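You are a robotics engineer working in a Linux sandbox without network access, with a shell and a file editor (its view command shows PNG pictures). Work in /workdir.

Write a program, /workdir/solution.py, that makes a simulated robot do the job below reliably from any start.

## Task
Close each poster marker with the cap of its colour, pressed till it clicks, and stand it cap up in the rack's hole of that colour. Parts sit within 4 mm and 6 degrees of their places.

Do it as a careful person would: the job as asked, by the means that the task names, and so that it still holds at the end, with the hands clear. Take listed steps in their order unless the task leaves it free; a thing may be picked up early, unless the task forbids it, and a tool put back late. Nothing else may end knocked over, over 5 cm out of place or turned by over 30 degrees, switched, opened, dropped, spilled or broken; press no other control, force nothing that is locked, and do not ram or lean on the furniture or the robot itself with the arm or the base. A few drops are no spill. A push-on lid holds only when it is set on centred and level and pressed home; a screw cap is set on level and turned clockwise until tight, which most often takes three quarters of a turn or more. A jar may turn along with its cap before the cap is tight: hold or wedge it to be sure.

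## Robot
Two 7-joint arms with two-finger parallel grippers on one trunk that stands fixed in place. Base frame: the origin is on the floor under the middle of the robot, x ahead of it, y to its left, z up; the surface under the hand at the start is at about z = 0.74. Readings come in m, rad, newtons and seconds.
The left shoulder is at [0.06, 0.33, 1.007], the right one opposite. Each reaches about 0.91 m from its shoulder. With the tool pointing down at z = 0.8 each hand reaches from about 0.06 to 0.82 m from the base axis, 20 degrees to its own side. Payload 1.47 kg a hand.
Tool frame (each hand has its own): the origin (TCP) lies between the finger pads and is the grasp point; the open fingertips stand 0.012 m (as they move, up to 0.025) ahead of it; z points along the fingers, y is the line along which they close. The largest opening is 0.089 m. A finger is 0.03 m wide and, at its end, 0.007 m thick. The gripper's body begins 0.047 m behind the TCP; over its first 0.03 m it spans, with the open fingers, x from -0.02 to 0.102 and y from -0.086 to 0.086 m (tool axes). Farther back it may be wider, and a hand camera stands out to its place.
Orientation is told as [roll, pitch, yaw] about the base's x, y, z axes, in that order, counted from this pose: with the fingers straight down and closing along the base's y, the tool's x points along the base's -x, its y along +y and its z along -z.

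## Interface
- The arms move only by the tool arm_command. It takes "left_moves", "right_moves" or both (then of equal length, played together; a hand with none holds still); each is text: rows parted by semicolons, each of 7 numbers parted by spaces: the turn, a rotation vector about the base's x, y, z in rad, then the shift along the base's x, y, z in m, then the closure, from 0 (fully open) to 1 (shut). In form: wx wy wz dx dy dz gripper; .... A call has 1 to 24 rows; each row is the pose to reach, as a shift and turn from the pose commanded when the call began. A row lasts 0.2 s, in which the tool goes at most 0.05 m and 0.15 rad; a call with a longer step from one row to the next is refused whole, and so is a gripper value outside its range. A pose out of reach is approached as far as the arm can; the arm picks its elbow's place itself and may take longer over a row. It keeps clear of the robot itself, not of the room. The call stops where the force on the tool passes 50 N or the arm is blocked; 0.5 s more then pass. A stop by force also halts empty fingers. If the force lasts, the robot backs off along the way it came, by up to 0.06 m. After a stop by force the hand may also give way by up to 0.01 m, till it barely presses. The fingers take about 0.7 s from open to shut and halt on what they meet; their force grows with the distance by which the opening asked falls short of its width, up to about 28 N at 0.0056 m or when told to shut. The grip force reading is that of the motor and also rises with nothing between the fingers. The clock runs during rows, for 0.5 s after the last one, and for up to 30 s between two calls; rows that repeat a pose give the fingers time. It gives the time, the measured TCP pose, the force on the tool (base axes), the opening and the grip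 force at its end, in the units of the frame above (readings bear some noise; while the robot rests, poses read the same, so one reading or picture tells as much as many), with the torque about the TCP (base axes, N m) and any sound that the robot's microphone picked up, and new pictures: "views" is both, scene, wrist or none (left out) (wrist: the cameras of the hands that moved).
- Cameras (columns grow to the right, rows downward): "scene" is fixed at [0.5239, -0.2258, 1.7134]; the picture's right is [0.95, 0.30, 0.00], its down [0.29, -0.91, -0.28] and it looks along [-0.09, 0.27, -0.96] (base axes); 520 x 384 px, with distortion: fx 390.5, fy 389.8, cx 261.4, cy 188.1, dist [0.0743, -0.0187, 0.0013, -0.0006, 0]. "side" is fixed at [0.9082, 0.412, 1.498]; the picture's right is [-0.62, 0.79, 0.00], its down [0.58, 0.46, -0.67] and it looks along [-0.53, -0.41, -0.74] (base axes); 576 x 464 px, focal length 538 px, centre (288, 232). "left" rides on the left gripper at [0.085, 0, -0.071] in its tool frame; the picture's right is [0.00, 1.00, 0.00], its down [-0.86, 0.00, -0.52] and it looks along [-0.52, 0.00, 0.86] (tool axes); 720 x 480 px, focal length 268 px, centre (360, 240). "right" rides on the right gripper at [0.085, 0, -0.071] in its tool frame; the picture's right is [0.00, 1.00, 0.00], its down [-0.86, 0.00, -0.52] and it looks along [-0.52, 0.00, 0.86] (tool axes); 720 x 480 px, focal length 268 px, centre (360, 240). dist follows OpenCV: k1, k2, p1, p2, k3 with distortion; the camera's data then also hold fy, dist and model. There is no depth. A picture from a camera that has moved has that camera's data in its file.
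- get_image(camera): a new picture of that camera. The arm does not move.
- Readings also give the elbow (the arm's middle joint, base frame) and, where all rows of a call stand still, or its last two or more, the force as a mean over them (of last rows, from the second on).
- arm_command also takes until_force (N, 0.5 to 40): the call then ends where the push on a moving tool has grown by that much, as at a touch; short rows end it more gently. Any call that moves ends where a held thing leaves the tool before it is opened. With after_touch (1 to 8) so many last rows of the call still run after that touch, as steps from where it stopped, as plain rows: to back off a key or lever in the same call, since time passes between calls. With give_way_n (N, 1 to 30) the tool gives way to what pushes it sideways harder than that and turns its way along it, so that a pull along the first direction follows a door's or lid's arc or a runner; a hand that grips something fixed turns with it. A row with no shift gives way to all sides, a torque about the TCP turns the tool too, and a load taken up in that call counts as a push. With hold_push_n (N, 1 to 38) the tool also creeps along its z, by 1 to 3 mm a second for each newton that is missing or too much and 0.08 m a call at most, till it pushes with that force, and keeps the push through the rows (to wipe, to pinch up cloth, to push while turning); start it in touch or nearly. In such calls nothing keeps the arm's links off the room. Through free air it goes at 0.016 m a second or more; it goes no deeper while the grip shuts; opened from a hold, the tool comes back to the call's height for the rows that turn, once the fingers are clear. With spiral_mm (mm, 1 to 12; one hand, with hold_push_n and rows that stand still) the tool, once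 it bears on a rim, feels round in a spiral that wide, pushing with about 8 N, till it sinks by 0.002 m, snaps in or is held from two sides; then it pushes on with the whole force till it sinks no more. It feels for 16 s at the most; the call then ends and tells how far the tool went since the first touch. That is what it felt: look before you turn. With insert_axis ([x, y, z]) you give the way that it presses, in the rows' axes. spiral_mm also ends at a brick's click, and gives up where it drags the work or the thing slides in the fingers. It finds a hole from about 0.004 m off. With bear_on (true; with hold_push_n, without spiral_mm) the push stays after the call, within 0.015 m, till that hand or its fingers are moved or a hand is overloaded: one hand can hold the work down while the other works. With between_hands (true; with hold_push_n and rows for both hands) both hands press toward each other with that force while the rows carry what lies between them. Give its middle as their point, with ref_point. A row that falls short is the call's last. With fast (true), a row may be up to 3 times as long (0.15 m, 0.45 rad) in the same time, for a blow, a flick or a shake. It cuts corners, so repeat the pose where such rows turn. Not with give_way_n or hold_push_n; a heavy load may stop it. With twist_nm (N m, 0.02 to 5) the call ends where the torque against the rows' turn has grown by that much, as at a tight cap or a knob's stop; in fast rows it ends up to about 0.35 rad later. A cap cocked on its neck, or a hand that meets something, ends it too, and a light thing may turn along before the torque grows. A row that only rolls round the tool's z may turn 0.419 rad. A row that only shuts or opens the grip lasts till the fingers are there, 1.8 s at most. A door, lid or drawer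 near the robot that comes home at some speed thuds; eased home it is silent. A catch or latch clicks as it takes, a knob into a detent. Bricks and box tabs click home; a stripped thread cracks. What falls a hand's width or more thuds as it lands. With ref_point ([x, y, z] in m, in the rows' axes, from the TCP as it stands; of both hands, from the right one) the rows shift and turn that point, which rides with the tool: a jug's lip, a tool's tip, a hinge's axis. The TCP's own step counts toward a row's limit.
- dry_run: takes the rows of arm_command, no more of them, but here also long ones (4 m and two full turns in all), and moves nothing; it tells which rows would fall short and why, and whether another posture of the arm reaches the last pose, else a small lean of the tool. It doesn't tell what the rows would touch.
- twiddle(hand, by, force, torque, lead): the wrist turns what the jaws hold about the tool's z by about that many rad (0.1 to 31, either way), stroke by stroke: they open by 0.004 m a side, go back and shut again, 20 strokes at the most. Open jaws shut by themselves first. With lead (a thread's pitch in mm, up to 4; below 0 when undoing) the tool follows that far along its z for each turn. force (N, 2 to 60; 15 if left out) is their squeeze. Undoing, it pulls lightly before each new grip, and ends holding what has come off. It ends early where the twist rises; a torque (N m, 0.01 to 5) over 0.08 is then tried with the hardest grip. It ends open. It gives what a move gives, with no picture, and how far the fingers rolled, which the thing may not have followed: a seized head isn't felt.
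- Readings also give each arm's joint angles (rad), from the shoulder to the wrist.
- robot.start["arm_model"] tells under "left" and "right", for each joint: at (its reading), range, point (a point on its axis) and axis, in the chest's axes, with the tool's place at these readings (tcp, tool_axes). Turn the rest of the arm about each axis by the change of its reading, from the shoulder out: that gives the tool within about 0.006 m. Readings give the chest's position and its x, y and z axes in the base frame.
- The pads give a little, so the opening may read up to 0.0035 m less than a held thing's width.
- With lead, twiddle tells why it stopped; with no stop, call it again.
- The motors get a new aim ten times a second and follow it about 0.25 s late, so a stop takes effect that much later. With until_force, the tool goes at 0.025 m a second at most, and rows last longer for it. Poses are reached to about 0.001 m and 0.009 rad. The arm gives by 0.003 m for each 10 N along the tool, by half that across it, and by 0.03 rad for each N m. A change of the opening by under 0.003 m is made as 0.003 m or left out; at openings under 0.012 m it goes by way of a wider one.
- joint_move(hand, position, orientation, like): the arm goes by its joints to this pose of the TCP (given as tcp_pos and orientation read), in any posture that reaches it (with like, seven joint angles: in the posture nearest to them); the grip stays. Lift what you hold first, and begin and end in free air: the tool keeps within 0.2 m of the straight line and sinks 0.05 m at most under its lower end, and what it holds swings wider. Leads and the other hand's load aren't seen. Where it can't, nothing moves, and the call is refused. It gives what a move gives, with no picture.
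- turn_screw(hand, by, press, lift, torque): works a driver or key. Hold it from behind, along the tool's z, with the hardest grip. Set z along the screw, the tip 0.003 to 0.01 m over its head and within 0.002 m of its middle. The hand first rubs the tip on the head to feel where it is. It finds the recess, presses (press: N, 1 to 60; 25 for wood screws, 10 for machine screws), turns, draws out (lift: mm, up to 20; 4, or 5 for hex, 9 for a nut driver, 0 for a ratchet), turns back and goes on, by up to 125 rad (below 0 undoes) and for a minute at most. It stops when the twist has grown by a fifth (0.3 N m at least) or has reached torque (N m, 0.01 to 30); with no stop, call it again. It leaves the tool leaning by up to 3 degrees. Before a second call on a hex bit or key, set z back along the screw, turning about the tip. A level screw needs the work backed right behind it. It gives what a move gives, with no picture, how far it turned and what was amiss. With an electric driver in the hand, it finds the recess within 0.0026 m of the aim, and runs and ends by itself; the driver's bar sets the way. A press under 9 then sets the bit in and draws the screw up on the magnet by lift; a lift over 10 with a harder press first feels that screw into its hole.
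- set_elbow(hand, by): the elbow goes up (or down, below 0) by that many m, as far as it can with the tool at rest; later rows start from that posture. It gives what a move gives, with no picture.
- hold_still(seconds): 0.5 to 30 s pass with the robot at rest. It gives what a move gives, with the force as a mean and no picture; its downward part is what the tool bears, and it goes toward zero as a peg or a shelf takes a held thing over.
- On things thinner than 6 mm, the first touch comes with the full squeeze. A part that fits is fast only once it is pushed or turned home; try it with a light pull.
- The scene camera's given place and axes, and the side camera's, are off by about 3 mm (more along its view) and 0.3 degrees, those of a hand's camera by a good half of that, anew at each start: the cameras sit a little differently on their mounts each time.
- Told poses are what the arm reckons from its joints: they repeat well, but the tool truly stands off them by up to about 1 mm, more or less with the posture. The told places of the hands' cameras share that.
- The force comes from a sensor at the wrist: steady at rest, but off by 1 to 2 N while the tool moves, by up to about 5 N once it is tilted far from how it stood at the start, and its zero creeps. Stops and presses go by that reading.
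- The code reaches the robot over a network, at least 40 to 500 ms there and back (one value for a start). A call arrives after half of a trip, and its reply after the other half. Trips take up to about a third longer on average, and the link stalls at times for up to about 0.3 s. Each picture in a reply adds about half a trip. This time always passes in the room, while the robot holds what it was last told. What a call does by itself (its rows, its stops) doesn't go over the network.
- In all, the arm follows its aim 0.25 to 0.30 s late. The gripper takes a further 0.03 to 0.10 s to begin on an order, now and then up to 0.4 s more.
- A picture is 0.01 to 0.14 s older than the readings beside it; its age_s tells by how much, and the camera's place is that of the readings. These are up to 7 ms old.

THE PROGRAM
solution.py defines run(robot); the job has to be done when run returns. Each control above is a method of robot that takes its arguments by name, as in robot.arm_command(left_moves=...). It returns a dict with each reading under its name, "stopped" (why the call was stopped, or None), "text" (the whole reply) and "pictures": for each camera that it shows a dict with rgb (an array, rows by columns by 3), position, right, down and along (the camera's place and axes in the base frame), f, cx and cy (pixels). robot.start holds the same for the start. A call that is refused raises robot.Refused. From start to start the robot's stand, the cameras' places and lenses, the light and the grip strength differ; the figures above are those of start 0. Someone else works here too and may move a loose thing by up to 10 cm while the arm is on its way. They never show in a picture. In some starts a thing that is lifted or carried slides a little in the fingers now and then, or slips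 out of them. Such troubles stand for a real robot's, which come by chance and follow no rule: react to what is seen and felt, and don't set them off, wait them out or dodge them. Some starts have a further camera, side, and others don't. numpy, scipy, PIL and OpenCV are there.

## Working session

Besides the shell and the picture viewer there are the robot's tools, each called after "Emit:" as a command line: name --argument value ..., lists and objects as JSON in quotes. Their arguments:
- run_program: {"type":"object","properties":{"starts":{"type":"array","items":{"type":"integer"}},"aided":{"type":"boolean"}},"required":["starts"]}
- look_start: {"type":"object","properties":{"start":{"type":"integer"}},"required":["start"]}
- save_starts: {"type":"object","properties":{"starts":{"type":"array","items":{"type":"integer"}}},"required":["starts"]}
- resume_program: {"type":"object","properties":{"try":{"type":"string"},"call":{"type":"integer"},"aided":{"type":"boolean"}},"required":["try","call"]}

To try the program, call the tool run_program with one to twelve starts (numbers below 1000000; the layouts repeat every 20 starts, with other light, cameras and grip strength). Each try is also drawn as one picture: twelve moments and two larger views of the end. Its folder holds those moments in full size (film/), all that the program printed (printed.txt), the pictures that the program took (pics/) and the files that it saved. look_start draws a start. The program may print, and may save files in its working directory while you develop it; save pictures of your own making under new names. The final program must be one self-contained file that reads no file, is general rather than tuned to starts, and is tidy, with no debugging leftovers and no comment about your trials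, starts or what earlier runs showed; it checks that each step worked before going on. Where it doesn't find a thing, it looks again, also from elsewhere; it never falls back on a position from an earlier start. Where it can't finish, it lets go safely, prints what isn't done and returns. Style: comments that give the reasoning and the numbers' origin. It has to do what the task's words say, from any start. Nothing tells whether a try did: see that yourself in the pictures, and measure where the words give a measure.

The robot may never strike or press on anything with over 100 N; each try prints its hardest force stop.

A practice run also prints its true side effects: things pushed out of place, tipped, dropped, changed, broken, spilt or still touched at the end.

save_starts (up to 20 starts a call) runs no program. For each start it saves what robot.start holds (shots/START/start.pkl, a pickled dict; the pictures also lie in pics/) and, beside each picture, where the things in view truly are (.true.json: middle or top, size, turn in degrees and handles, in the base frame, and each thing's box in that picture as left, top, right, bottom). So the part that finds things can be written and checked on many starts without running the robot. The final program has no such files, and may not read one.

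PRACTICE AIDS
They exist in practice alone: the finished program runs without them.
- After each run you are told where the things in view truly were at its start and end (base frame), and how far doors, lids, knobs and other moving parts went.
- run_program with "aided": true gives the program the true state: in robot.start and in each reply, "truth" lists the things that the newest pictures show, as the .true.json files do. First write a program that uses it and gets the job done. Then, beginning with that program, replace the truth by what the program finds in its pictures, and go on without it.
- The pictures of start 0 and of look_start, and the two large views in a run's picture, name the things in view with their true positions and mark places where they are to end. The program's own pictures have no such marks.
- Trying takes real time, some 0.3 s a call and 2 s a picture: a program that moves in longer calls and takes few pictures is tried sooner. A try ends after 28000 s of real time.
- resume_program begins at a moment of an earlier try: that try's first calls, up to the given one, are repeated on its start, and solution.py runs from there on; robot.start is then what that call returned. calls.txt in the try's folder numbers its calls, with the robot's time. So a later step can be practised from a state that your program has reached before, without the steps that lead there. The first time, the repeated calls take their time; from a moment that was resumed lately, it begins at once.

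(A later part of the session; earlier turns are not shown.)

```bash
cd /workdir && cat src/c1_fit.py
```

```text
# ------------------------------------------------------------------------------------------------ reading the pictures

def ramp(x, zero, one):
    return np.clip((x - zero) / (one - zero), 0, 1)


def tone(rgb):
    """Colours on a log scale, where a change of light is a mere shift; the 8 keeps the grain in dark places small."""
    return np.log1p(np.maximum(rgb, 0) / 8)


def hue_and_light(colours):
    """Brightness and two colour differences. The latter count more: black and the board differ in little else."""
    return colours @ np.array([[1 / 3, -2.0, 0.0], [1 / 3, 2.0, -2.0], [1 / 3, 0.0, 2.0]], np.float32)


TONE_STEP = tone(255.0) / 63
STUFFS = COLOURS + ("label", "wood", "hole", "dot")


def likeness_table():
    """For each stuff and each of 64^3 tones, how much they are alike. The ranges were read off the cameras' pictures."""
    tones = np.stack(np.meshgrid(*[np.arange(64) * TONE_STEP] * 3, indexing="ij"), axis=-1).reshape(-1, 3)
    H, S, V = cv2.cvtColor((8 * np.expm1(tones) / 255).astype(np.float32)[:, None], cv2.COLOR_RGB2HSV)[:, 0].T

    def hue(low, high):
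        return ramp(np.abs((H - (low + high) / 2 + 180) % 360 - 180) - (high - low) / 2, 7, 0)

    def paint(low, high, saturation):
        return hue(low, high) * ramp(S, saturation - 0.15, saturation) * ramp(V, 0.05, 0.12)

    # Black is told from the shadows on the board by the board's excess of green.
    green_excess = tones[:, 1] - (tones[:, 0] + tones[:, 2]) / 2
    black = np.maximum(ramp(V, 0.15, 0.09), ramp(green_excess, 0.085, 0.05) * ramp(V, 0.6, 0.4))
    wood, glare = hue(22, 48) * ramp(S, 0.65, 0.5) * ramp(V, 0.3, 0.45), ramp(V, 0.8, 0.9) * ramp(S, 0.3, 0.2)
    rows = [paint(-12, 8, 0.5), paint(20, 34, 0.62), paint(46, 64, 0.5), paint(128, 158, 0.48), paint(218, 234, 0.58),
            paint(246, 275, 0.42), black * ramp(np.ptp(tones, axis=1), 0.55, 0.4),
            ramp(S, 0.36, 0.26) * ramp(V, 0.3, 0.48), np.maximum(wood, 0.8 * glare),
            ramp(V, 0.55, 0.3) * np.maximum(hue(5, 55), ramp(V, 0.2, 0.12))]
    return np.array(rows + [np.maximum(1 - np.maximum(rows[-1], rows[-2]), 0.3)], np.float32)


LIKENESS = likeness_table()


def likeness(stuff, tones):
    r, g, b = np.moveaxis(np.minimum(tones / TONE_STEP + 0.5, 63).astype(np.int32), -1, 0)
    return LIKENESS[stuff, r << 12 | g << 6 | b]


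class View:
    """A picture with its camera, and the robot's shape (as balls) at that time."""
    BOARD_HUE = np.array([-0.24, 0.0, 0.04])     # tone(rgb) - tone(g) of the work board

    def __init__(self, camera, picture, hands):
        self.camera = camera
        self.hand = hand = next((hand for hand in hands if hand.name == camera), None)
        self.own_balls = placed(hand_balls(hand.opening), hand.p, hand.R) if hand else np.zeros((0, 4))
        self.robot_balls = np.vstack([other.whole(other.q, np.zeros((0, 4)))[0] for other in hands] + [
            placed(hand_balls(other.opening) + [0, 0, 0, 0.0015], other.p, other.R) for other in hands if other is not hand])
        self.position = np.array(picture["position"], float)
        self.axes = Rotation.from_matrix(np.array([picture[k] for k in ("right", "down", "along")]).T).as_matrix()
        self.focal = np.array([picture["f"], picture.get("fy", picture["f"])])
        self.centre = np.array([picture["cx"], picture["cy"]]) - 0.5
        self.dist = np.array(picture["dist"]) if "dist" in picture else None
        self.rgb = cv2.GaussianBlur(np.asarray(picture["rgb"], np.float32), (0, 0), 0.7)
        self.size = np.array(self.rgb.shape[1::-1])
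        pixels = (np.stack(np.meshgrid(*(np.arange(0, n, 2) for n in self.size)), axis=-1) - self.centre) / self.focal
        if self.dist is not None:
            pixels = cv2.undistortPoints(pixels.reshape(-1, 1, 2), np.eye(3), self.dist).reshape(pixels.shape)
        self.rays = np.dstack([pixels, np.ones(pixels.shape[:2])]) @ self.axes.T     # of every other pixel; depth 1

        # The board's even colour serves to take out the camera's colour cast.
        spots = self.on_plane(self.rays[::3, ::3].reshape(-1, 3), TABLE_Z)
        colours = self.rgb[::6, ::6].reshape(-1, 3)
        hues = tone(colours) - tone(colours[:, 1:2])
        board = (np.abs(hues - self.BOARD_HUE).max(axis=1) < 0.1) & (colours[:, 1] < 130) & within_reach(spots)
        if board.sum() > 50:
            self.rgb *= np.exp(1.1 * (self.BOARD_HUE - np.median(hues[board], axis=0))).astype(np.float32)

    def correct(self, step):
        """Shift and turn the camera in its own axes."""
        axes = self.axes @ turn(step[3:])
        self.position, self.rays, self.axes = self.position + self.axes @ step[:3], self.rays @ self.axes @ axes.T, axes

    def on_plane(self, rays, height):
        return self.position + rays * ((height - self.position[2]) / np.minimum(rays[..., 2], -1e-6))[..., None]

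    def project(self, local):
        """Pixels of points in the camera's own axes."""
        xy = np.clip(local[..., :2] / np.maximum(local[..., 2:], 0.005), -30, 30)
        if self.dist is not None:
            k1, k2, p1, p2, k3 = self.dist
            square = np.minimum(dot(xy, xy), 1.5)[..., None]
            xy = (xy * (1 + square * (k1 + square * (k2 + square * k3)) + 2 * xy @ [[p2], [p1]]) + square * [p2, p1])
        return xy * self.focal + self.centre

    def sample(self, pixels):
        return cv2.remap(self.rgb, pixels.astype(np.float32), None, cv2.INTER_LINEAR, borderMode=cv2.BORDER_REPLICATE)

    def cover(self, balls, rack):
        """For every other pixel, the depth at which the robot, these balls or the rack's box block the sight."""
        depth = np.full(self.rays.shape[:2], 9.0, np.float32)
        balls = np.vstack([self.own_balls, self.robot_balls, *balls])
        local, radius = (balls[:, :3] - self.position) @ self.axes, balls[:, 3]
        # The camera's own fingers also spoil the outline of what lies just before them.
        front = local[:, 2] - 0.7 * radius - 0.015 * (np.arange(len(balls)) < len(self.own_balls))
        # A hand's camera sits inside one of its hand's balls; those that reach behind the lens are left out.
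        order = [i for i in np.argsort(-front) if local[i, 2] > radius[i] + 0.003]
        local, radius = local[order, None], radius[order, None, None]
        rims = local + around(unit(local), np.arange(12) * 30 * DEG) * radius / np.sqrt(
            1 - radius ** 2 / dot(local, local)[..., None])
        for rim, z in zip(np.round(self.project(rims) * 4).astype(np.int32), front[order]):
            cv2.fillConvexPoly(depth, rim, float(z), shift=3)
        if rack:
            start, rays = (self.position - rack[0]) @ rack[1] - RACK_MIDDLE, self.rays @ rack[1] + 1e-9
            half = np.sign(rays) * (RACK_HALF + [0.002, 0.002, 0.0])
            enter, leave = ((-half - start) / rays).max(axis=2), ((half - start) / rays).min(axis=2)
            depth = np.where((enter < leave) & (enter > 0), np.minimum(depth, enter), depth)
        if self.hand:
            depth[int(self.centre[1] + 0.7 * self.focal[1]) // 2:] = 0     # the gripper's palm fills the bottom rows
        depth[[0, 1, -2, -1]] = depth[:, [0, 1, -2, -1]] = 0
        return depth


def within_reach(spots):
    return (np.abs(spots[..., 0] - 0.65) < 0.35) & (np.abs(spots[..., 1]) < 0.65)


def uncovered(cover, pixels, depth):
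    column, row = np.moveaxis(np.clip(pixels / 2 + 0.5, 0, np.array(cover.shape[::-1]) - 1).astype(np.int32), -1, 0)
    return (depth > 0.02) & (depth < cover[row, column] + 0.001)


def spread_of(millimetres, degrees):
    return np.r_[np.array(millimetres) * 0.001, np.array(degrees) * DEG] + 1e-5


# How far a guess may be off, along and about a thing's axes. Those of a part are its own axis, a direction that is
# level or the one in which the fingers close, and the third.
MOUNT_SPREAD = spread_of((1.7, 1.7, 2.7), (0.2, 0.2, 0.2))      # a hand camera's, as stated; a fixed one has twice that
PICTURE_SPREAD = spread_of((0.6, 0.6, 0.6), (0.08, 0.08, 0.08))     # the told poses are off by up to 1 mm
RACK_SPREAD = spread_of((8, 8, 1), (0.1, 0.1, 4))
UPRIGHT = spread_of((0, 8, 8), (0, 0, 0))
LYING = spread_of((8, 8, 0), (0, 0, 10))
LEANING = spread_of((6, 6, 6), (0, 6, 6))
HELD = spread_of((2, 0.4, 1.5), (0, 1.2, 0.5))
HELD_REACH = spread_of((4, 2, 3), (0, 4, 1.5))      # how far round its guess a held part is looked for
SLID_REACH = spread_of((15, 1, 10), (0, 30, 1))
RACKED = spread_of((4, 0.7, 0.7), (0, 3, 3))        # the hole leaves the marker 3.4 mm of play over 34 mm

Match = namedtuple("Match", "score seen origin axes")


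class Shape:
    """Something to be found by its outline. `origin` and `axes` are the guess of its pose, and `spread` tells how far
    that may be off along and about those axes. Each point of the outline has a stuff inside and maybe one outside."""
    part = inside = outside = reach = lever = None
    # What an edge counts for if the colour inside it is wrong, or is whitish as under glare. These are raised only
    # where the place is known roughly, since they also let other things pass for the shape.
    lenience = sheen = 0.0
    hiding = 1.0     # how much a point that is out of sight counts against a pose

    def __init__(self, origin, axes, spread):
        self.origin, self.axes, self.spread = origin, axes, np.array(spread)

    def outline(self, eye):
        """For each of many camera places in the shape's frame: the points, the outline's direction there, a direction
        that leads outward, and whether the inside may be any colour."""
        raise NotImplementedError

    def drawn(self, position, camera_axes, origins, axes, stride=1):
        """The outline at many poses, in a camera's axes: its points, and the outward normals of the planes through
        the camera that touch it there."""
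        eye = apply(np.swapaxes(axes, 1, 2), position - origins)[:, None]
        points, tangent, outward, glossy, shown = self.outline(eye, slice(None, None, stride))
        normals = unit(np.cross(tangent, points - eye))
        normals *= np.sign(dot(normals, outward))[..., None]
        to_camera = np.swapaxes(camera_axes.T @ axes, 1, 2)
        return (points - eye) @ to_camera, normals @ to_camera, glossy, shown

    def evidence(self, view, cover, origins, axes, width, stride=1):
        """How well the colours at `width` on either side of each outline point agree with it, and if it is in sight."""
        points, normals, glossy, shown = self.drawn(view.position, view.axes, origins, axes, stride)
        pixels, depth = view.project(points), np.maximum(points[..., 2], 0.005)
        outward, scale = unit(normals[..., :2]), view.focal[0] / depth[..., None]
        deep = np.maximum(self.reach[::stride, None] * scale, 1.2)
        step = outward * np.clip(width * scale, 1.2, deep)
        # The rim of a glossy part mirrors what is round it, so its colour is also taken from further in.
        core, inner, outer = (tone(view.sample(pixels + offset)) for offset in (-outward * deep, -step, step))
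        inside, outside = self.inside[::stride], self.outside[::stride]
        doubt = np.maximum(np.maximum(0.6 * glossy, self.lenience), self.sheen * likeness(STUFFS.index("label"), inner))
        right_inside = np.maximum(np.maximum(likeness(inside, inner), 0.9 * likeness(inside, core)), doubt)
        right_outside = np.where(outside < 0, 1 - 0.5 * likeness(inside, outer), likeness(outside, outer))
        contrast = np.sum(hue_and_light(inner - outer) ** 2, axis=-1)
        seen = shown & uncovered(cover, pixels - step, depth) & uncovered(cover, pixels + 0.5 * step, depth)
        return right_inside * right_outside * contrast / (contrast + 0.05) * seen, seen

    def score(self, looks, origins, axes, width, stride=1):
        """How well many poses fit all of the looks, each a view and its cover: a miss in one of them spoils it."""
        product = 1.0
        for view, cover in looks:
            evidence, seen = self.evidence(view, cover, origins, axes, width, stride)
            product *= 0.02 + np.sum(evidence + 0.1 * self.hiding * ~seen, axis=1) / np.sum(seen + self.hiding * ~seen, axis=1)
        return product ** (1 / len(looks))

    def scattered(self, origins, axes, count, spread, random):
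        origins, axes = np.repeat(origins, count, axis=0), np.repeat(axes, count, axis=0)
        steps = random.normal(0, 1, (len(origins), 6)) * spread * random.uniform(0.2, 1.2, (len(origins), 1))
        steps[::count] = 0
        return origins + apply(axes, steps[:, :3]), axes @ turn(steps[:, 3:])

    def search(self, looks, origins, axes, freedom, random):
        """The best pose near any of many: the best few are scattered again and again, ever more finely. The match tells
        the score, and the share of the outline in sight, in the look where each is least."""
        score = np.concatenate([self.score(looks, origins[k:k + 2000], axes[k:k + 2000], 0.006, 3)
                                for k in range(0, len(origins), 2000)])
        for width, kept in ((0.005, 24), (0.0035, 12), (0.002, 8), (0.0012, 5), (0.0008, 4), (0.0008, 3)):
            if len(looks) > 1 and width < 0.002:     # two cameras don't agree more closely than this
                break
            best = np.argsort(-score)[:kept]
            spread = np.minimum(freedom, 0.8 * width * np.repeat([1, 1 / self.lever], 3))
            origins, axes = self.scattered(origins[best], axes[best], 200 // kept, spread, random)
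            score = self.score(looks, origins, axes, width)
        origin, axes = origins[score.argmax()], axes[score.argmax()]
        evidence, seen = np.concatenate([self.evidence(*look, origin[None], axes[None], 0.002) for look in looks], axis=1)
        return Match(np.min(evidence.sum(axis=1) / (seen.sum(axis=1) + 2)), seen.mean(axis=1).min(), origin, axes)

    def search_around(self, looks, reach, random, count=1000):
        return self.search(looks, *self.scattered(self.origin[None], self.axes[None], count, reach, random), reach, random)

    def edges(self, view, cover, origin, axes):
        """Where the outline's points truly lie in the picture, to a part of a pixel, and how far to trust each."""
        points, normals = self.drawn(view.position, view.axes, origin[None], axes[None])[:2]
        pixels, normals = view.project(points[0]), unit(normals[0, :, :2])
        for _ in range(3):
            profile = hue_and_light(view.sample(pixels[:, None] + normals[:, None] * np.linspace(-2.5, 2.5, 11)[:, None]))
            inner, outer = profile[:, :2].mean(axis=1, keepdims=True), profile[:, -2:].mean(axis=1, keepdims=True)
            share = dot(profile - outer, inner - outer) / (dot(inner - outer, inner - outer) + 1e-3)
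            pixels = pixels + normals * 5.5 * (np.clip(share, 0, 1).mean(axis=1, keepdims=True) - 0.5)
        return pixels, self.evidence(view, cover, origin[None], axes[None], 0.001)[0][0] ** 2


class RackShape(Shape):
    """The rims of the holes and of the colour dots."""
    lever = 0.11

    def __init__(self, origin, axes):
        super().__init__(origin, axes, RACK_SPREAD)
        hole, self.is_dot, angle = (x.ravel() for x in np.meshgrid(
            np.arange(HOLES), [0, 1], np.arange(10) * 36 * DEG, indexing="ij"))
        self.radial = level(angle)
        self.points = (np.c_[DOT_X * self.is_dot, PITCH * (hole - HOLES // 2), 0 * hole]
                       + self.radial * np.where(self.is_dot, DOT_R, HOLE_R)[:, None])
        self.inside = np.where(self.is_dot, STUFFS.index("dot"), STUFFS.index("hole"))
        self.outside, self.reach = np.full(len(hole), STUFFS.index("wood")), np.full(len(hole), 0.0045)

    def outline(self, eye, which):
        return self.points[which], np.cross(UP, self.radial[which]), self.radial[which], 0, True


class PartShape(Shape):
    """A round part: its two sides, the rims of its ends and those of its label. Its axis is x, its origin at `pivot`."""

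    def __init__(self, part, rod, pivot, side, spread):
        super().__init__(rod.at(pivot), frame(rod.axis, side), spread)
        self.part, self.pivot, self.lever = part, pivot, part.length / 2
        profile, paint, label = PROFILE[part.kind], STUFFS.index(part.colour), STUFFS.index("label")
        rows = []    # s, radius, side (or 0 on a rim), angle on the rim, way the rim faces, is an end, inside, outside
        for a, b, r_a, r_b, is_label in profile:
            count = round((b - a) / (0.0025 if part.kind == "cap" else 0.004))
            rows += [(a + f * (b - a), r_a + f * (r_b - r_a), side, 0, 0, 0, label if is_label else paint, -1)
                     for f in (np.arange(count) + 0.5) / max(count, 1) for side in (-1, 1)]
        rims = [(0.0, profile[0, 2], -1, 1, -1), (part.length, profile[-1, 3], 1, 1, -1)]
        if part.kind != "cap":
            rims += [(LABEL[0], BARREL_R, 1, 0, label), (LABEL[1], BARREL_R, -1, 0, label)]
        if part.kind != "marker":
            rims += [(part.length - 0.0004, CAP_R - 0.0007, 1, -1, -1)]
        rows += [(s, r, 0, angle * DEG, facing, is_end, paint, outside) for s, r, facing, is_end, outside in rims
                 for angle in (np.linspace(-54, 54, 7 if part.kind == "cap" else 13) if r > 0.005 else [0])]
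        self.rows = np.array(rows)
        self.inside, self.outside = self.rows[:, 6].astype(int), self.rows[:, 7].astype(int)
        self.reach = 0.6 * self.rows[:, 1]

    @property
    def rod(self):
        return Rod(self.origin, self.axes[:, 0]).slid(-self.pivot)

    def outline(self, eye, which):
        s, radius, side, angle, facing, is_end = self.rows[which, :6].T
        s = s - self.pivot
        # Of an end that faces the camera the far rim is the outline; such a face may mirror the window.
        beyond = (eye[..., 0] - s) * facing > 0
        face_shows = (is_end > 0) & beyond
        angle = (np.arctan2(eye[..., 2], eye[..., 1]) + angle + np.pi * face_shows
                 + side * np.arccos(np.minimum(radius / np.hypot(eye[..., 1], eye[..., 2] + 1e-9), 1)))
        cos, sin, nought, on_rim = np.cos(angle), np.sin(angle), 0 * angle, side == 0
        radial = np.maximum(np.abs(side), is_end)
        return (np.stack([s + nought, radius * cos, radius * sin], axis=-1),
                np.stack([~on_rim + nought, -sin * on_rim, cos * on_rim], axis=-1),
                np.stack([facing + nought, radial * cos, radial * sin], axis=-1), face_shows,
                np.where(is_end < 0, beyond, ~(face_shows & (facing > 0) & (self.lenience > 0))))


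def adjust(sightings, calibrate=False):
    """Least squares over the poses of the shapes and small corrections to those of the cameras, each held back by its
    spread. A sighting is (shape, view, edge pixels, weights). As all that one picture shows shares that picture's
    correction, the shapes come out well placed to one another. With calibrate, each camera's seat on its mount is an
    unknown too, shared by all its pictures; the corrections to these seats are returned."""
    shapes, views = (list(dict.fromkeys(sighting[k] for sighting in sightings)) for k in (0, 1))
    cameras = list(dict.fromkeys(view.camera for view in views))
    spread = np.array([shape.spread for shape in shapes] + [PICTURE_SPREAD] * len(views)
                      + [MOUNT_SPREAD * (1 if name in HANDS else 2) * (1 if calibrate else 0.01) for name in cameras])
    x = np.zeros_like(spread)

    def moved(origin, axes, step):
        return origin + axes @ step[:3], axes @ turn(step[3:])

    for tolerance in (12.0, 5.0, 2.0, 1.0, 0.6, 0.6):     # pixels; points further off than this count for little
        normal_matrix, gradient = np.diag(spread.ravel() ** -2.0), -(x / spread ** 2).ravel()
        for shape, view, pixels, weights in sightings:
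            i, j = shapes.index(shape), [len(shapes) + views.index(view), cameras.index(view.camera) - len(cameras)]
            origin, axes = moved(shape.origin, shape.axes, x[i])
            position, camera_axes = moved(view.position, view.axes, x[j].sum(axis=0))
            points, normals = (a[0] for a in shape.drawn(position, camera_axes, origin[None], axes[None])[:2])
            error = dot(pixels - view.project(points), unit(normals[:, :2]))
            slope = normals * (view.focal[0] / np.maximum(
                points[:, 2] * np.linalg.norm(normals[:, :2], axis=1), 0.005))[:, None]
            to_shape = camera_axes.T @ axes
            J = np.zeros((len(points), len(spread), 6))
            J[:, i] = np.c_[slope @ to_shape, np.cross(points - (origin - position) @ camera_axes, slope) @ to_shape]
            J[:, j] = -np.c_[slope, np.cross(points, slope)][:, None]
            # Neighbouring points err alike, so each is trusted only to a pixel.
            J, weights = J.reshape(len(points), -1), weights / (1 + (error / tolerance) ** 2)
            normal_matrix += J.T @ (J * weights[:, None])
            gradient += J.T @ (error * weights)
        x += np.linalg.solve(normal_matrix, gradient).reshape(x.shape)
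    for shape, step in zip(shapes, x):
        shape.origin, shape.axes = moved(shape.origin, shape.axes, step)
    return dict(zip(cameras, x[-len(cameras):]))
```

```bash
cd /workdir && cat src/c2_eyes.py
```

```text
# ------------------------------------------------------------------------------------------------------ finding things

# Ways to look at the bench, as (heading toward the arm's own side, lean of the fingers). They differ in both so that
# each error of a camera's mount shifts the rack another way in each picture, and can be told from the rack's place.
VANTAGES = ((0, 0), (-80, 30), (-170, -15), (70, 15))
SEEN_WELL = 0.35      # share of an outline that must be in sight for a verdict on it


def convincing(part, score):
    """Scores of true matches are about 0.8, and 0.55 for black, which stands out less from the board."""
    return score > (0.36 if part and part.colour == "black" else 0.5)


class Eyes:
    """Keeps the bench's records, and the hands' records of what they hold, true to the pictures."""

    def __init__(self, body, bench):
        self.body, self.bench, self.random = body, bench, body.random
        self.mounts = {}
        self.mirages = []     # (part, place) that a look from afar gave and a close one refuted

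    def view(self, camera, picture):
        view = View(camera, picture, self.body.hands)
        view.correct(self.mounts.get(camera, np.zeros(6)))
        return view

    def look(self, hand=None):
        camera = hand.name if hand else "scene"
        return self.view(camera, self.body.robot.get_image(camera=camera)["pictures"][camera])

    def look_at(self, hand, aim, heading, lean, distance=0.28):
        """Go and take a picture of a place; returns a list of that view, or an empty one if the arm can't get there."""
        heading, lean = (x.ravel() for x in np.meshgrid(heading + np.arange(-40, 41, 20), lean + np.arange(-20, 21, 10)))
        R = turn(UP * (hand.side * heading[:, None] * DEG)) @ turn(np.outer(lean * DEG, [0, -1, 0])) @ FINGERS_DOWN
        # The fingers leave the picture free from 11 degrees behind their direction to 41 degrees ahead of it.
        p = aim - apply(R, CAMERA + distance * np.array([-np.sin(15 * DEG), 0, np.cos(15 * DEG)]))
        cost, Q = self.body.rate(hand, [(p - 0.07 * UP, R), (p, R)], hand.shape())
        cost += 0.008 * np.abs(heading - heading.mean()) + 0.02 * np.abs(lean - lean.mean())
        if cost.min() > 4 or not self.body.try_travel(hand, Q[cost.argmin()]):
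            return []
        return [self.look(hand)]

    def looks_around(self, middle):
        """Ever more pictures, from ever more sides, of the bench round a place."""
        yield [self.look()] + [self.look(hand) for hand in self.body.hands]
        for k, (heading, lean) in enumerate(VANTAGES):
            for hand in sorted(self.body.hands, key=lambda hand: hand.load is not None):
                aim = middle + [(-0.03, 0.0, 0.15, -0.08)[k], hand.side * (0.16, 0.0, 0.1, 0.3)[k], 0]
                yield self.look_at(hand, aim, heading, lean, 0.33) + [self.look()]

    def cover(self, view, part):
        """What hides a part (or, with None, the rack) in a view."""
        rods = [(other, other.rod) for other in self.bench.parts.values() if other.rod]
        rods += [(hand.load, hand.rod) for hand in self.body.hands if hand.load]
        balls = [rod_balls(other.kind, rod) for other, rod in rods if other is not part]
        if part and part.fast:
            # Its outline is lost against the rack's marks of its own colour, so these are blotted out near the lens.
            marks = placed(COLOUR_MARKS, self.bench.mouth(part.colour), self.bench.rack[1])
            balls.append(0.15 * marks + 0.85 * np.r_[view.position, 0])
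        return view.cover(balls, part and self.bench.rack)

    def sight(self, shape, view, reach):
        """Look for a shape within reach of its guess. Returns the match, and the sighting for `adjust`."""
        cover = self.cover(view, shape.part)
        match = shape.search_around([(view, cover)], reach, self.random)
        return match, (shape, view, *shape.edges(view, cover, match.origin, match.axes))

    def support(self, shape, views):
        """The score of a shape as it stands over all these views, and how much of it they show (1 for a full view)."""
        evidence, seen = np.sum([np.mean(shape.evidence(view, self.cover(view, shape.part), shape.origin[None],
                                                        shape.axes[None], 0.003), axis=(1, 2)) for view in views], axis=0)
        return evidence / (seen + 0.05), seen

    def seeds(self, view, cover, stuff, heights):
        """Random points, one at each of these heights, where the picture shows spots or strips of a stuff."""
        like = likeness(STUFFS.index(stuff), tone(view.rgb[::2, ::2]))
        spots = view.on_plane(view.rays, heights.mean())
        width = max(int(0.025 * view.focal[0] / max(view.position[2] - heights.mean(), 0.05)), 3)
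        weight = np.maximum(cv2.blur(like, (3, 3)) - cv2.blur(like, (width, width)) - 0.1, 0) ** 2
        weight = (weight * within_reach(spots) * ((spots - view.position) @ view.axes[:, 2] < cover)).ravel() + 1e-12
        chosen = self.random.choice(len(weight), len(heights), p=weight / weight.sum())
        return view.on_plane(view.rays.reshape(-1, 3)[chosen], heights)

    # ---- the rack

    def dot_colours(self, views, origin, axes):
        """How much each dot looks like each colour, summed over the views in which it shows."""
        total, share = np.zeros((HOLES, len(COLOURS))), np.full((HOLES, 1), 0.1)
        spots = np.c_[np.full(HOLES, DOT_X), PITCH * (np.arange(HOLES) - HOLES // 2), np.zeros(HOLES)]
        spots = origin + (spots[:, None] + 0.003 * level(np.arange(6) * 60 * DEG)) @ axes.T
        for view in views:
            local = (spots - view.position) @ view.axes
            pixels = view.project(local)
            seen = uncovered(self.cover(view, None), pixels, local[..., 2])[..., None]
            tones = tone(view.sample(pixels))[:, :, None]
            total += np.mean(likeness(np.arange(len(COLOURS)), tones) * seen, axis=1)
            share += seen.mean(axis=1)
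        return total / share

    def out_of_step(self, views, origin, axes):
        """Whether the dots' colours fit the known order clearly better when shifted by whole holes."""
        colours = self.dot_colours(views, origin, axes)[:, [COLOURS.index(colour) for colour in self.bench.order]]
        return max(np.trace(colours, shift) for shift in (-3, -2, -1, 1, 2, 3)) > np.trace(colours) + 0.7

    def seek_rack(self, views, count=8000):
        """Search the whole bench for the rack. Tells whether all of it was found."""
        shape, freedom, best = RackShape(None, None), RACK_SPREAD * [1, 1, 0, 0, 0, 1], None
        for view in views:
            cover = self.cover(view, None)
            axes = turn(UP * self.random.uniform(-np.pi, np.pi, (count, 1)))
            origins = self.seeds(view, cover, "hole", np.full(count, self.bench.floor + 2 * RACK_HALF[2]))
            origins -= axes[:, :, 1] * PITCH * self.random.integers(-3, 4, (count, 1))
            match = shape.search([(view, cover)], origins, axes, freedom, self.random)
            # A match that is out by whole holes is nearly as good, so those are tried too.
            origins = match.origin + np.outer(np.arange(-4, 5) * PITCH, match.axes[:, 1])
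            match = shape.search([(view, cover)], origins, np.tile(match.axes, (9, 1, 1)), freedom, self.random)
            if not best or match.score * match.seen > best.score * best.seen:
                best = match
        if not convincing(None, best.score) or best.seen < (0.5 if self.bench.order else 0.9):
            return False
        if self.bench.order and self.out_of_step(views, best.origin, best.axes):
            return False
        self.bench.set_rack(best.origin, best.axes)
        return True

    def find_rack(self, views):
        if not (self.seek_rack(views) or any(self.seek_rack(more) for more in self.looks_around(self.bench.middle))):
            raise Trouble("the rack can't be found")

    def rack_in_place(self, views):
        """Whether the rack is where it was, for all that these views show. If it is not, it is looked for."""
        score, seen = self.support(RackShape(*self.bench.rack), views)
        if seen > SEEN_WELL and score < 0.25 or self.out_of_step(views, *self.bench.rack):
            self.find_rack(views)
            return False
        return True

    def survey(self):
        """Find the rack, calibrate the cameras on it, read its colours and find the parts."""
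        bench, sightings = self.bench, []
        views = [self.view(camera, picture) for camera, picture in self.body.robot.start["pictures"].items()]
        self.find_rack(views)
        views = [self.look()]
        for hand in self.body.hands:
            for heading, lean in VANTAGES:
                views += self.look_at(hand, bench.rack[0] + (0.5 if heading == 0 else 0.2) * (
                    bench.middle + [0, 0.25 * hand.side, 0] - bench.rack[0]), heading, lean)
        shape = RackShape(*bench.rack)
        shape.spread = spread_of((15, 15, 4), (0.3, 0.3, 4))
        for view in views:
            match, sighting = self.sight(shape, view, spread_of((8, 8, 5), (0.3, 0.3, 1.5)))
            if convincing(None, match.score) and match.seen > 0.6:
                sightings.append(sighting)
        if len(sightings) < 4:
            raise Trouble("the rack is not where it was first seen")
        change = adjust(sightings, calibrate=True)
        self.mounts.update({camera: self.mounts.get(camera, 0) + step for camera, step in change.items()})
        for view in views:
            view.correct(change.get(view.camera, np.zeros(6)))
        bench.floor = shape.origin[2] - 2 * RACK_HALF[2]
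        bench.set_rack(shape.origin, shape.axes)

        colours = self.dot_colours(views, *bench.rack)
        holes, order = linear_sum_assignment(-colours)
        if np.sort(colours[holes, order])[1] < 0.15:     # six sure ones settle the seventh
            raise Trouble("the rack's colours can't be read")
        bench.order = [COLOURS[k] for k in order]
        self.review([view for view in views if view.camera in change])
        markers = [part for part in bench.parts.values() if part.rod and part.kind == "marker"]
        bench.chocks = np.vstack([rod_balls(part.kind, part.rod) for part in markers] + [np.zeros(4)])
        for part in bench.parts.values():
            part.sure = part.rod is not None

    # ---- parts on the bench

    def resting(self, part, rod):
        """The shape of a part that lies, stands or leans as this rod says."""
        rise = abs(rod.axis[2])
        spread = UPRIGHT if rise > 0.999 else LYING if rise < 0.002 else LEANING
        return PartShape(part, rod, part.length / 2, level(0.0) if rise > 0.999 else np.cross(UP, rod.axis), spread)

    def candidates(self, part, view, thorough, count=4000):
        """The best match for a part in a view for each way in which it may rest: lying on the board or, for a cap,
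        standing there; if thorough, also on the table beside the board or, for a marker, leaning on something."""
        look, random = (view, self.cover(view, part)), self.random
        ways = [(np.zeros(count), LYING, 0.0)]
        if part.kind == "cap":
            ways += [(np.full(count // 4, np.pi / 2), UPRIGHT, 0.0)]
        if thorough:
            ways += [(slope, freedom, -BOARD_RISE) for slope, freedom, _ in ways]
        if thorough and part.kind != "cap":
            ways += [(random.uniform(-0.9, 0.9, 3 * count), LEANING, 0.0)]
        for slope, freedom, ground in ways:
            heading = random.uniform(0, 2 * np.pi, len(slope))
            axes = frame(level(heading) * np.cos(slope)[:, None] + UP * np.sin(slope)[:, None], level(heading + np.pi / 2))
            s = np.zeros(len(slope))     # where the seed is on the part, counted from its middle
            if part.kind != "cap":       # on the coloured piece at the butt, or on that at the other end
                s = random.uniform(LABEL[1] - part.length, LABEL[0], len(slope)) % part.length - part.length / 2
            heights = ground + part.radius * np.cos(slope) + part.length / 2 * np.abs(np.sin(slope)) + s * np.sin(slope)
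            origins = self.seeds(*look, part.colour, self.bench.floor + heights) - axes[:, :, 0] * s[:, None]
            shape = PartShape(part, Rod(origins[0], UP), part.length / 2, level(0.0), freedom)
            match = shape.search([look], origins, axes, freedom, random)
            if part.kind != "cap":     # the label alone matches both ways round
                flipped = match.origin + match.axes[:, 0] * (sum(LABEL) - part.length), match.axes * [-1, -1, 1]
                other = shape.search([look], flipped[0][None], flipped[1][None], freedom, random)
                match = max(match, other, key=lambda match: match.score * match.seen)
            if convincing(part, match.score) and match.seen > SEEN_WELL:
                yield Rod(match.origin, match.axes[:, 0]).slid(-part.length / 2)

    def seek(self, part, views, thorough=False, doubt=0.0):
        """The place of a part that fits all these views best, or None. One picture alone can't always tell a standing
        cap from a lying one, nor a black one from a shadow. The score has to be convincing with `doubt` to spare."""
        best, best_score = None, 0
        for view in views:
            for rod in self.candidates(part, view, thorough):
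                score, middle = self.support(self.resting(part, rod), views)[0], rod.at(part.length / 2)
                refuted = any(other is part and np.linalg.norm(middle - place) < 0.012 for other, place in self.mirages)
                if convincing(part, score - doubt) and score > best_score and not refuted:
                    best, best_score = rod, score
            if best and convincing(part, best_score - 0.25):
                break
        return best

    def loose_parts(self):
        """Markers come first, since a cap also fits a marker's coloured end unless that marker is known."""
        held = [hand.load for hand in self.body.hands]
        return sorted((part for part in self.bench.parts.values() if part not in held and not part.racked),
                      key=lambda part: part.kind == "cap")

    def review(self, views, but=None):
        """Look for the loose parts whose places are unknown, or plainly empty. Till a part is seen elsewhere its old
        place is kept, so that the hands keep off it."""
        for part in self.loose_parts():
            score, seen = self.support(self.resting(part, part.rod), views) if part.rod else (0.0, 1.0)
            if part is not but and seen > 0.6 and not convincing(part, score + 0.2):
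                if rod := self.seek(part, views, doubt=0.15 if part.rod else 0.0):
                    part.rod, part.sure = rod, False

    def mouth_first(self, rod, views):
        """A cap's outline is the same both ways round. The end that a camera faces best is the mouth if the middle of
        that face is darker than its ring, as a closed end is evenly lit."""
        facing, view = max(((unit(view.position - rod.at(CAP_L / 2)) @ rod.axis, view) for view in views),
                           key=lambda pair: abs(pair[0]))
        spots = rod.at(CAP_L * (facing > 0)) + np.multiply.outer([0.002, 0.004, 0.0076], around(rod.axis, np.arange(12) * 30 * DEG))
        light = tone(view.sample(view.project((spots - view.position) @ view.axes))).mean(axis=-1)
        hollow = np.median(light[2]) - np.percentile(light[:2], 15) > 0.25
        return rod if hollow == (facing < 0) else rod.reversed(CAP_L)

    def examine(self, part):
        """Look closely, from two sides, at where a part seems to be."""
        place = part.rod.at(part.length / 2)
        hand = min(self.body.hands, key=lambda hand: (hand.load is not None, -hand.side * place[1]))
        views = [view for heading in (-55, 55) for view in self.look_at(hand, place, heading, 25, 0.22)]
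        if len(views) < 2:
            views += self.look_at(hand.other, place, 0, 25, 0.25) + [self.look()]
        part.rod, part.sure = self.seek(part, views, thorough=True), True
        if part.rod is None:
            self.mirages.append((part, place))
        elif part.kind == "cap" and part.rod.axis[2] < 0.5:
            part.rod = self.mouth_first(part.rod, views)
        self.review(views, but=part)

    def find(self, parts):
        """Look, from ever more sides, till the places of these parts are sure."""
        looks, count = self.looks_around(self.bench.middle), 0
        while wanted := [part for part in self.loose_parts() if part in parts and not (part.rod and part.sure)]:
            if wanted[0].rod:
                self.examine(wanted[0])
                continue
            views, count = next(looks, None), count + 1
            if views is None:
                self.mirages.clear()
                raise Trouble(f"the {wanted[0]} can't be found")
            if wanted[0].fast and self.stands(wanted[0], views):     # it has dropped into its hole
                wanted[0].rod, wanted[0].racked = self.bench.seat(wanted[0].colour), True
            self.review(views)
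            if wanted[0].rod is None and count > 1:
                wanted[0].rod, wanted[0].sure = self.seek(wanted[0], views, thorough=True), False

    def update(self, view, part):
        """Place a part exactly from a close view. If it is not where it was, it has to be examined anew."""
        shape, was = self.resting(part, part.rod), part.rod
        shape.sheen = 0.6
        match, sighting = self.sight(shape, view, 0.6 * shape.spread)
        adjust([sighting])
        part.sure = (convincing(part, match.score - 0.05) and match.seen > SEEN_WELL
                     and np.linalg.norm(match.origin - was.at(part.length / 2)) < 0.009)
        part.rod = shape.rod if part.sure else self.seek(part, [view]) or was
        self.review([view], but=part)

    # ---- parts in the hands and in the rack

    def held_shape(self, hand, views):
        """The shape of a hand's load, and its sightings. The fingers centre a part between them, so it is looked for in
        their middle plane. It is taken to have slid only if another pose fits clearly better in every view; for a cap
        that takes two views, since one leaves its depth and slant open."""
        part, grip = hand.load, Rod(hand.grip.base * [1, 0, 1], hand.grip.axis * [1, 0, 1])
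        shape = PartShape(part, grip.carried(hand.p, hand.R), hand.held_at, hand.R[:, 1], HELD)
        shape.sheen, shape.hiding = 0.7, 0.25
        looks = [(view, self.cover(view, part)) for view in views if self.support(shape, [view])[1] > 0.17]
        if len(looks) > (part.kind == "cap"):
            near = shape.search_around(looks, 0.5 * HELD_REACH, self.random, 300)
            if near.score < 0.65:
                far = shape.search_around(looks, SLID_REACH * [1, 1, 1, 1, 2 if part.kind == "cap" else 1, 1], self.random, 4000)
                if far.score > max(near.score + 0.15, 0.4) and far.seen > 0.15:
                    shape.origin, shape.axes, shape.spread = far.origin, far.axes, HELD * [1.5, 1, 2, 1, 3, 1]
        shape.lenience, shape.hiding = 0.35, 1.0     # against the window and the wall its colour is less sure
        results = [self.sight(shape, view, HELD_REACH) for view, _ in looks]
        return shape, [sighting for match, sighting in results if match.score > 0.4]

    def measure_held(self, views, with_rack=False):
        """Correct the grips of the hands that took these views and, with_rack, the rack's place, all in one fit."""
        hands = sorted((view.hand for view in views if view.hand.load), key=lambda hand: hand.held_at)
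        shapes, sightings = {}, []
        for hand in hands:
            if hand.load not in shapes:
                shapes[hand.load], seen = self.held_shape(hand, views)
                if not seen:
                    raise Trouble(f"the {hand.load} isn't seen in the {hand.name} hand")
                sightings += seen
        rack = RackShape(*self.bench.rack)
        for view in views if with_rack else ():
            match, sighting = self.sight(rack, view, RACK_SPREAD * [0.5, 0.5, 1, 1, 1, 0.3])
            if convincing(None, match.score) and match.seen > 0.15:
                sightings.append(sighting)
        adjust(sightings)
        self.bench.set_rack(rack.origin, rack.axes)
        for hand in hands:
            rod = shapes[hand.load].rod
            if hand.load.kind == "cap" and rod.axis @ hand.rod.axis < np.cos(50 * DEG):
                rod = self.mouth_first(rod, views)
            hand.grip = rod.seen_from(hand.p, hand.R)

    def stands(self, part, views):
        """Whether any of these views shows a closed marker standing cap up on the floor of its hole."""
        seat = self.bench.seat(part.colour)
        shape = PartShape(part, seat, HOLE_DEPTH / 2, level(0.0), RACKED)
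        shape.lenience, shape.sheen = 0.35, 0.7
        for view in views:
            match = self.sight(shape, view, RACKED)[0]
            if match.score > 0.5 and match.seen > 0.25 and np.linalg.norm(match.origin - shape.origin) < 0.008:
                return True
        return False

    def check_racked(self, parts, views):
        """See that these markers stand in their holes. Those that no look from any side shows there are lost."""
        looks = self.looks_around(self.bench.rack[0])
        while parts := [part for part in parts if not self.stands(part, views)]:
            if (views := next(looks, None)) is None:
                break
            self.rack_in_place(views)
        for part in parts:
            part.rod, part.racked = None, False
```

```bash
cd /workdir && sed -n 1,270p src/d_job.py
```

```text
# ------------------------------------------------------------------------------------------------------------- the job

def lying_grip(s, degrees):
    """A grip on a lying rod: the fingers' lowest corner comes 6.5 mm under its axis, just short of the board."""
    angle = degrees * DEG
    return grip_of(s, 0.025 - (0.0065 - 0.015 * abs(np.cos(angle))) / abs(np.sin(angle)), angle)


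def cap_grip(degrees):
    """A grip on a cap from its closed end. Some 10 mm at the mouth stay free, for the cameras to see."""
    return grip_of(0.010 + 0.005 * abs(np.sin(degrees * DEG)), 0.025, degrees * DEG)


# Grips, each with a cost that says how much less it is liked. A marker is held near its middle, with the camera on
# the nib's side. Grips of negative angle let the tool lean back over the rack, which lengthens the arm's reach.
BARREL_GRIPS = [(lying_grip(s, angle), 15 * abs(s - 0.055) + (abs(angle - 90) / 25) ** 3)
                for s in (0.045, 0.055, 0.070) for angle in (60, 75, 90, 105, 120)]
CAP_GRIPS = ([(cap_grip(angle), max(0.025 * angle, -0.003 * angle)) for angle in (30, 15, 0, -15, -25, -35)]
             + [(lying_grip(0.023, angle), 0.01 * (90 + angle)) for angle in (-90, -75, -60)])
CLOSED_GRIPS = BARREL_GRIPS + [(lying_grip(s, angle), 0.3) for s in (0.030, 0.050) for angle in (-60, -90, -120)]
STANDING_GRIPS = [(cap_grip(angle).slid(-SHOULDER), 0.003 * abs(angle)) for angle in (-20, -35, -50, -62)]
FINGERTIPS = [(grip_of(SHOULDER + CAP_L, 0.025, 0.0), 0.0)]     # the shut fingers' ends on top of the cap

TOUCH = 4.0           # N; the force reading is off by 1 to 2 N while the tool moves
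PASSING = 0.034       # opening in a hand-over: 8 mm of play on each side of the cap
RELEASE = 0.027       # opening in the rack, where the next cap stands 29 mm from the fingers' middle

Plan = namedtuple("Plan", "cost posture p R grip opening")


class Job:
    def __init__(self, robot):
        self.bench = Bench()
        self.body = Body(robot, self.bench)
        self.eyes = Eyes(self.body, self.bench)
        self.hands, self.parts = self.body.hands, self.bench.parts
        self.failures = dict.fromkeys(COLOURS, 0)
        self.colour = COLOURS[0]     # the one being worked on

    def cheapest(self, cost):
        """The index of the least cost. After failures chance has a say, so that the same way isn't tried for ever."""
        doubt = 0.08 * max(self.failures[self.colour] - 1, 0)
        return int(np.argmin(cost + self.body.random.uniform(0, doubt, len(cost))))

    def holders(self, part):
        """The hands that hold a part, the one nearer to the butt first."""
        return sorted((hand for hand in self.hands if hand.load is part), key=lambda hand: hand.held_at)

    def look_with_both(self):
        self.eyes.measure_held([self.eyes.look(hand) for hand in self.hands])

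    # ---- picking up and laying down

    def plan_pick(self, hand, part, grips):
        closings = around(part.rod.axis, np.arange(0, 360, 15) * DEG)
        closings = closings[np.abs(closings[:, 2]) < 0.1]     # level, or one finger would meet the board first
        p, R = (np.concatenate(x) for x in zip(*(tool_for(grip, part.rod, closings) for grip, _ in grips)))
        which = np.repeat(np.arange(len(grips)), len(closings))
        stations = [(p, R), (p + 0.06 * UP, R), (p - 0.03 * R[:, :, 2], R), (p - 0.07 * R[:, :, 2], R)]
        sink = 0.004 + max(self.bench.floor + part.radius - part.rod.at(part.length / 2)[2], 0)
        plans = []
        for opening, dislike in ((0.042, 0.0), (0.027, 0.3)):
            cost, Q = self.body.rate(hand, stations, hand.shape(opening, loaded=False), part, sink)
            cost += dislike + np.array([penalty for _, penalty in grips])[which]
            i = self.cheapest(cost)
            plans.append(Plan(cost[i], Q[i], p[i], R[i], grips[which[i]][0], opening))
        return min(plans, key=lambda plan: plan.cost)

    def pick(self, hand, part, grips):
        """Hover over the part, look at it, and take it. If it is not where it was, the hand follows it."""
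        body = self.body
        for looks in range(5):
            looked = looks > 0 and part.sure
            self.eyes.find([part])
            plan = self.plan_pick(hand, part, grips)
            if not np.isfinite(plan.cost):
                raise Trouble(f"the {hand.name} hand can't get at the {part}")
            body.open(hand, plan.opening)
            if looked and hand.is_near(plan.p - 0.07 * plan.R[:, 2], plan.R):
                break
            body.travel(hand, plan.posture)
            self.eyes.update(self.eyes.look(hand), part)
        else:
            raise Trouble(f"the place of the {part} doesn't settle")

        # A lying part is held low, so there the fingers feel for the board; beside a standing one they touch nothing.
        inward, lying = plan.R[:, 2], abs(part.rod.axis[2]) < 0.5
        body.glide(hand, plan.p - 0.035 * inward, plan.R)
        touched = body.glide(hand, plan.p + (0.006 if lying else 0.0) * inward, touch=TOUCH)
        short = (plan.p - hand.p) @ inward
        if touched:
            body.back_off(hand, 0.003)
        if short < 0.005:
            body.shut(hand)
        part.sure = False
        if short >= 0.005 or abs(hand.opening - 2 * part.radius) > 0.0045:
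            felt = "met something" if short >= 0.005 else f"shut to {hand.opening * 1000:.0f} mm"
            body.open(hand, plan.opening)
            body.back_off(hand, 0.07)
            raise Trouble(f"the fingers {felt} at the {part}")
        hand.load, hand.grip, part.rod = part, plan.grip, None
        body.glide(hand, hand.p + 0.06 * UP)

    def lay_down(self, hand):
        """Lay the held part on a free spot of the board that both hands can reach."""
        body, part, random, count = self.body, hand.load, self.body.random, 600
        spots = self.bench.middle + np.c_[random.uniform(-0.09, 0.03, count), random.uniform(-0.25, 0.25, count),
                                          np.zeros(count)]
        # Where the grip lets the part neither lie flat nor stand, its lower end is set on the board, and it tips over.
        slope = random.choice([0, 0, 0, 0, -20, 20, -40, 40, -55, 55, 90 * (part.kind == "cap")], (count, 1)) * DEG
        heading = random.uniform(0, 2 * np.pi, count)
        axis = level(heading) * np.cos(slope) + UP * np.sin(slope)
        height = 0.006 + part.radius * np.cos(slope) + part.length / 2 * np.abs(np.sin(slope))
        rods = Rod(spots + UP * height - axis * part.length / 2, axis)
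        p, R = tool_for(hand.grip, rods, level(heading + random.choice([-0.5, 0.5], count) * np.pi))
        stations = [(p, R), (p - 0.06 * R[:, :, 2], R), (p + 0.06 * UP, R)]
        cost, Q = body.rate(hand, stations, hand.shape(PASSING), sink=0.002)
        balls = placed(rod_balls(part.kind, hand.grip), p, R)
        around_it = np.minimum(self.bench.gap(balls), ball_gap(balls, self.bench.chocks))
        cost += 3 * (np.abs(slope[:, 0]) % (90 * DEG)) + 40 * np.maximum(0.03 - around_it, 0)
        cost += 3 * np.abs(spots[:, 1] - self.bench.middle[1])
        i = self.cheapest(cost)
        if not np.isfinite(cost[i]):
            raise Trouble(f"no free spot for the {part}")
        body.travel(hand, Q[i])
        body.glide(hand, p[i] + 0.015 * UP, R[i])
        if body.glide(hand, p[i] - 0.012 * UP, touch=TOUCH):
            body.glide(hand, hand.p + 0.002 * UP)
        part.rod, part.sure = hand.rod, False
        self.let_go(hand)

    def fetch(self, marker, cap):
        """Get the marker into one hand and the cap into the other; returns the two hands in that order."""
        def cap_grips(hand):
            # A grip on the cap from which the marker can later be stood saves a hand-over.
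            return [(grip, penalty + min(self.plan_stand(hand, grip.slid(-SHOULDER)).cost, 0.4))
                    for grip, penalty in CAP_GRIPS]

        def cost(hand, part, grips):
            if hand.load or self.holders(part):
                return 0.0 if hand.load is part else np.inf
            return self.plan_pick(hand, part, grips).cost

        for _ in range(3):
            self.eyes.find([marker, cap])
            steps = [[(hand, marker, BARREL_GRIPS), (hand.other, cap, cap_grips(hand.other))] for hand in self.hands]
            costs = np.array([[cost(*step) for step in pair] for pair in steps])
            # Arms that reach across each other have to take turns.
            apart = np.diff([(self.holders(part)[0].p if part.rod is None else part.rod.base)[1] for part in (cap, marker)])
            best = (costs.sum(axis=1) + [hand.side * apart[0] < 0 for hand in self.hands]).argmin()
            if np.isfinite(costs[best].sum()):
                # The hand that is nearer to the middle goes first, which clears the way for the other.
                for hand, part, grips in sorted(steps[best], key=lambda step: abs(step[0].p[1] - self.bench.middle[1])):
                    if not hand.load:
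                        self.pick(hand, part, grips)
                return steps[best][0][0], steps[best][1][0]
            # Both parts lie where only one hand reaches: lay one of them down anew.
            if not any(hand.load for hand in self.hands):
                part = cap if np.isinf(costs[:, 1]).sum() >= np.isinf(costs[:, 0]).sum() else marker
                grips = CAP_GRIPS if part is cap else CLOSED_GRIPS
                self.pick(min(self.hands, key=lambda hand: self.plan_pick(hand, part, grips).cost), part, grips)
            self.lay_down(next(hand for hand in self.hands if hand.load))
        raise Trouble(f"the {marker} and its cap can't be taken one in each hand")

    # ---- the two hands together

    def bring_together(self, holder, second, grips, to_press):
        """Carry the holder's marker to where the second hand can reach it with one of these grips, and set that hand
        ready. For a press the marker is set on the board, nib up, and the hand waits beyond the nib: the board then
        bears a force that would make the marker slide in the fingers. Else the hand waits drawn back."""
        body, random, count, rolls = self.body, self.body.random, 100, 12
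        # Steeper than 62 degrees, the butt needs a friction of only 0.5 to stay where it is on the board.
        slope = random.uniform(62 if to_press else 0, 82, (count, 1)) * DEG
        axis = level(random.normal(90 * second.side, 45, count) * DEG) * np.cos(slope) + UP * np.sin(slope)
        base = self.bench.middle + random.uniform([-0.10, -0.09, 0.004], [0.04, 0.09, 0.004], (count, 3))
        if not to_press:
            base += random.uniform(0.12, 0.17, (count, 1)) * UP - SHOULDER * axis * [0.5, 0.5, 1]
        closing = around(axis, random.uniform(0, 2 * np.pi, count))
        may_stay = holder.rod.axis[2] > 0.85 and holder.rod.base[2] < self.bench.floor + 0.008
        if may_stay:
            base[0], axis[0], closing[0] = holder.rod.base, holder.rod.axis, holder.R[:, 1]
        rods = Rod(np.repeat(base, rolls, axis=0), np.repeat(axis, rolls, axis=0))
        spin = rods.axis * np.tile(np.arange(rolls) * 2 * np.pi / rolls, count)[:, None]
        closing = apply(turn(spin), np.repeat(closing, rolls, axis=0))

        def rate(hand, grip, shape, begin):
            p, R = tool_for(grip, rods, closing)
            back = p - 0.06 * R[:, :, 2]
            stations = [(p, R), (back, R), (back if begin is None else p + begin, R)]
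            cost, Q = body.rate(hand, stations, shape, sink=0.005)
            sight = unit(across(p + apply(R, CAMERA) - rods.base, rods.axis)).reshape(count, rolls, 3)
            return cost.reshape(count, rolls), sight, Q, stations

        hand_shape = holder.shape(PASSING, loaded=False)
        held_shape = np.vstack([hand_shape, rod_balls("closed", holder.grip)])
        cost, sight, Q, stations = rate(holder, holder.grip, held_shape, 0.025 * UP * to_press)
        if may_stay:
            cost[0, 0], Q[0] = -0.5, holder.q
        options = []
        for grip, penalty in grips:
            cost2, sight2, Q2, stations2 = rate(second, grip, hand_shape, 0.05 * rods.axis if to_press else None)
            # Each camera is blind to depth, so they should look at the marker from sides that are at right angles.
            total = cost[:, :, None] + cost2[:, None, :] + penalty + 1.5 * (sight @ np.swapaxes(sight2, 1, 2)) ** 2
            options += [(total[n, i, j], n * rolls + i, n * rolls + j, grip, Q2, stations2)
                        for n, i, j in np.argwhere(total < 4)]
        for _, i, j, grip, Q2, stations2 in sorted(options, key=lambda option: option[0])[:1500]:
            p, R = stations[0][0][i], stations[0][1][i]
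            one = np.vstack([placed(held_shape, p, R), holder.whole(Q[i], hand_shape)[0, len(hand_shape):]])
            two = np.vstack([placed(hand_shape, p[j], R[j]) for p, R in stations2] + [*second.whole(Q2[j], hand_shape)])
            if ball_gap(one, two) > 0.004:
                break
        else:
            raise Trouble(f"no place where both hands can reach the {holder.load}")
        if not (may_stay and i == 0):
            body.travel(holder, Q[i])
            if to_press and not body.glide(holder, p - 0.015 * UP, R, touch=TOUCH):
                body.glide(holder, p + 0.025 * UP)
                self.eyes.measure_held([self.eyes.look(holder)])
                raise Trouble(f"the {holder.load} didn't meet the board")
        body.travel(second, Q2[j], shoo=False)
        return grip

    def put_cap_on(self, holder, capper):
        """Line the cap up with the nib by sight and slide it on till it rests on the marker's neck."""
        body = self.body
        self.bring_together(holder, capper, [(capper.grip.slid(-SHOULDER), 0.0)], to_press=True)
        on_the_nib = 0
        for _ in range(8):
            self.look_with_both()
            marker, cap = holder.rod, capper.rod
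            aim = marker.at(MARKER_L + 0.007)     # near enough for the holder's camera to see the cap's mouth
            p, R = tool_for(capper.grip, Rod(aim, marker.axis), capper.R[:, 1])
            tilt = np.linalg.norm(swing(cap.axis, marker.axis))
            if tilt > 20 * DEG or np.linalg.norm(across(aim - cap.base, marker.axis)) > 0.02:
                raise Trouble(f"the {holder.load} or its cap has shifted in the fingers")
            body.glide(capper, p, R)
            # After a small correction about a millimetre of error is left, which the neck's cone takes up.
            if tilt > 5 * DEG or np.linalg.norm(aim - cap.base) > 0.004:
                continue
            unloaded = capper.force
            touched = body.glide(capper, p - marker.axis * (MARKER_L - SHOULDER + 0.012), R, touch=TOUCH)
            mouth_at = (capper.rod.base - holder.rod.base) @ marker.axis
            if body.clicked or touched and mouth_at < SHOULDER + 0.007:
                colour = holder.load.colour
                del self.parts[colour, "marker"], self.parts[colour, "cap"]
                holder.load = capper.load = self.parts[colour, "closed"] = Part(colour, "closed")
                capper.grip = capper.grip.slid(-SHOULDER)
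                return unloaded
            body.glide(capper, p)
            on_the_nib += mouth_at > MARKER_L - 0.008
            if on_the_nib == 2:     # no bore takes the nib: the cap is held the wrong way round
                capper.grip = capper.grip.reversed(CAP_L)
                break
        body.glide(capper, capper.p + 0.03 * holder.rod.axis)
        self.lay_down(capper)
        raise Trouble(f"the {holder.load.colour} cap doesn't go on")

    def press(self, pusher, unloaded):
        """Press the cap on with a force that grows till it clicks, the grip slips or 42 N are reached; then ease off.

        The arm is a spring. Measured: a tool gives 0.4 mm/N along its fingers, and 0.87 mm/N and 0.0025 rad/N across
        them. Each step forestalls that bending, undoes what is left of it, and yields to any force from the side."""
        body, part, axis = self.body, pusher.other.load, pusher.other.rod.axis
        p, R = pusher.p, pusher.R
        lever = np.cross(axis, R[:, 2])

        def lean(more):
            shift = 0.0005 * across(pusher.force - unloaded, axis) - axis * more * (0.0004 + 0.00047 * lever @ lever)
```

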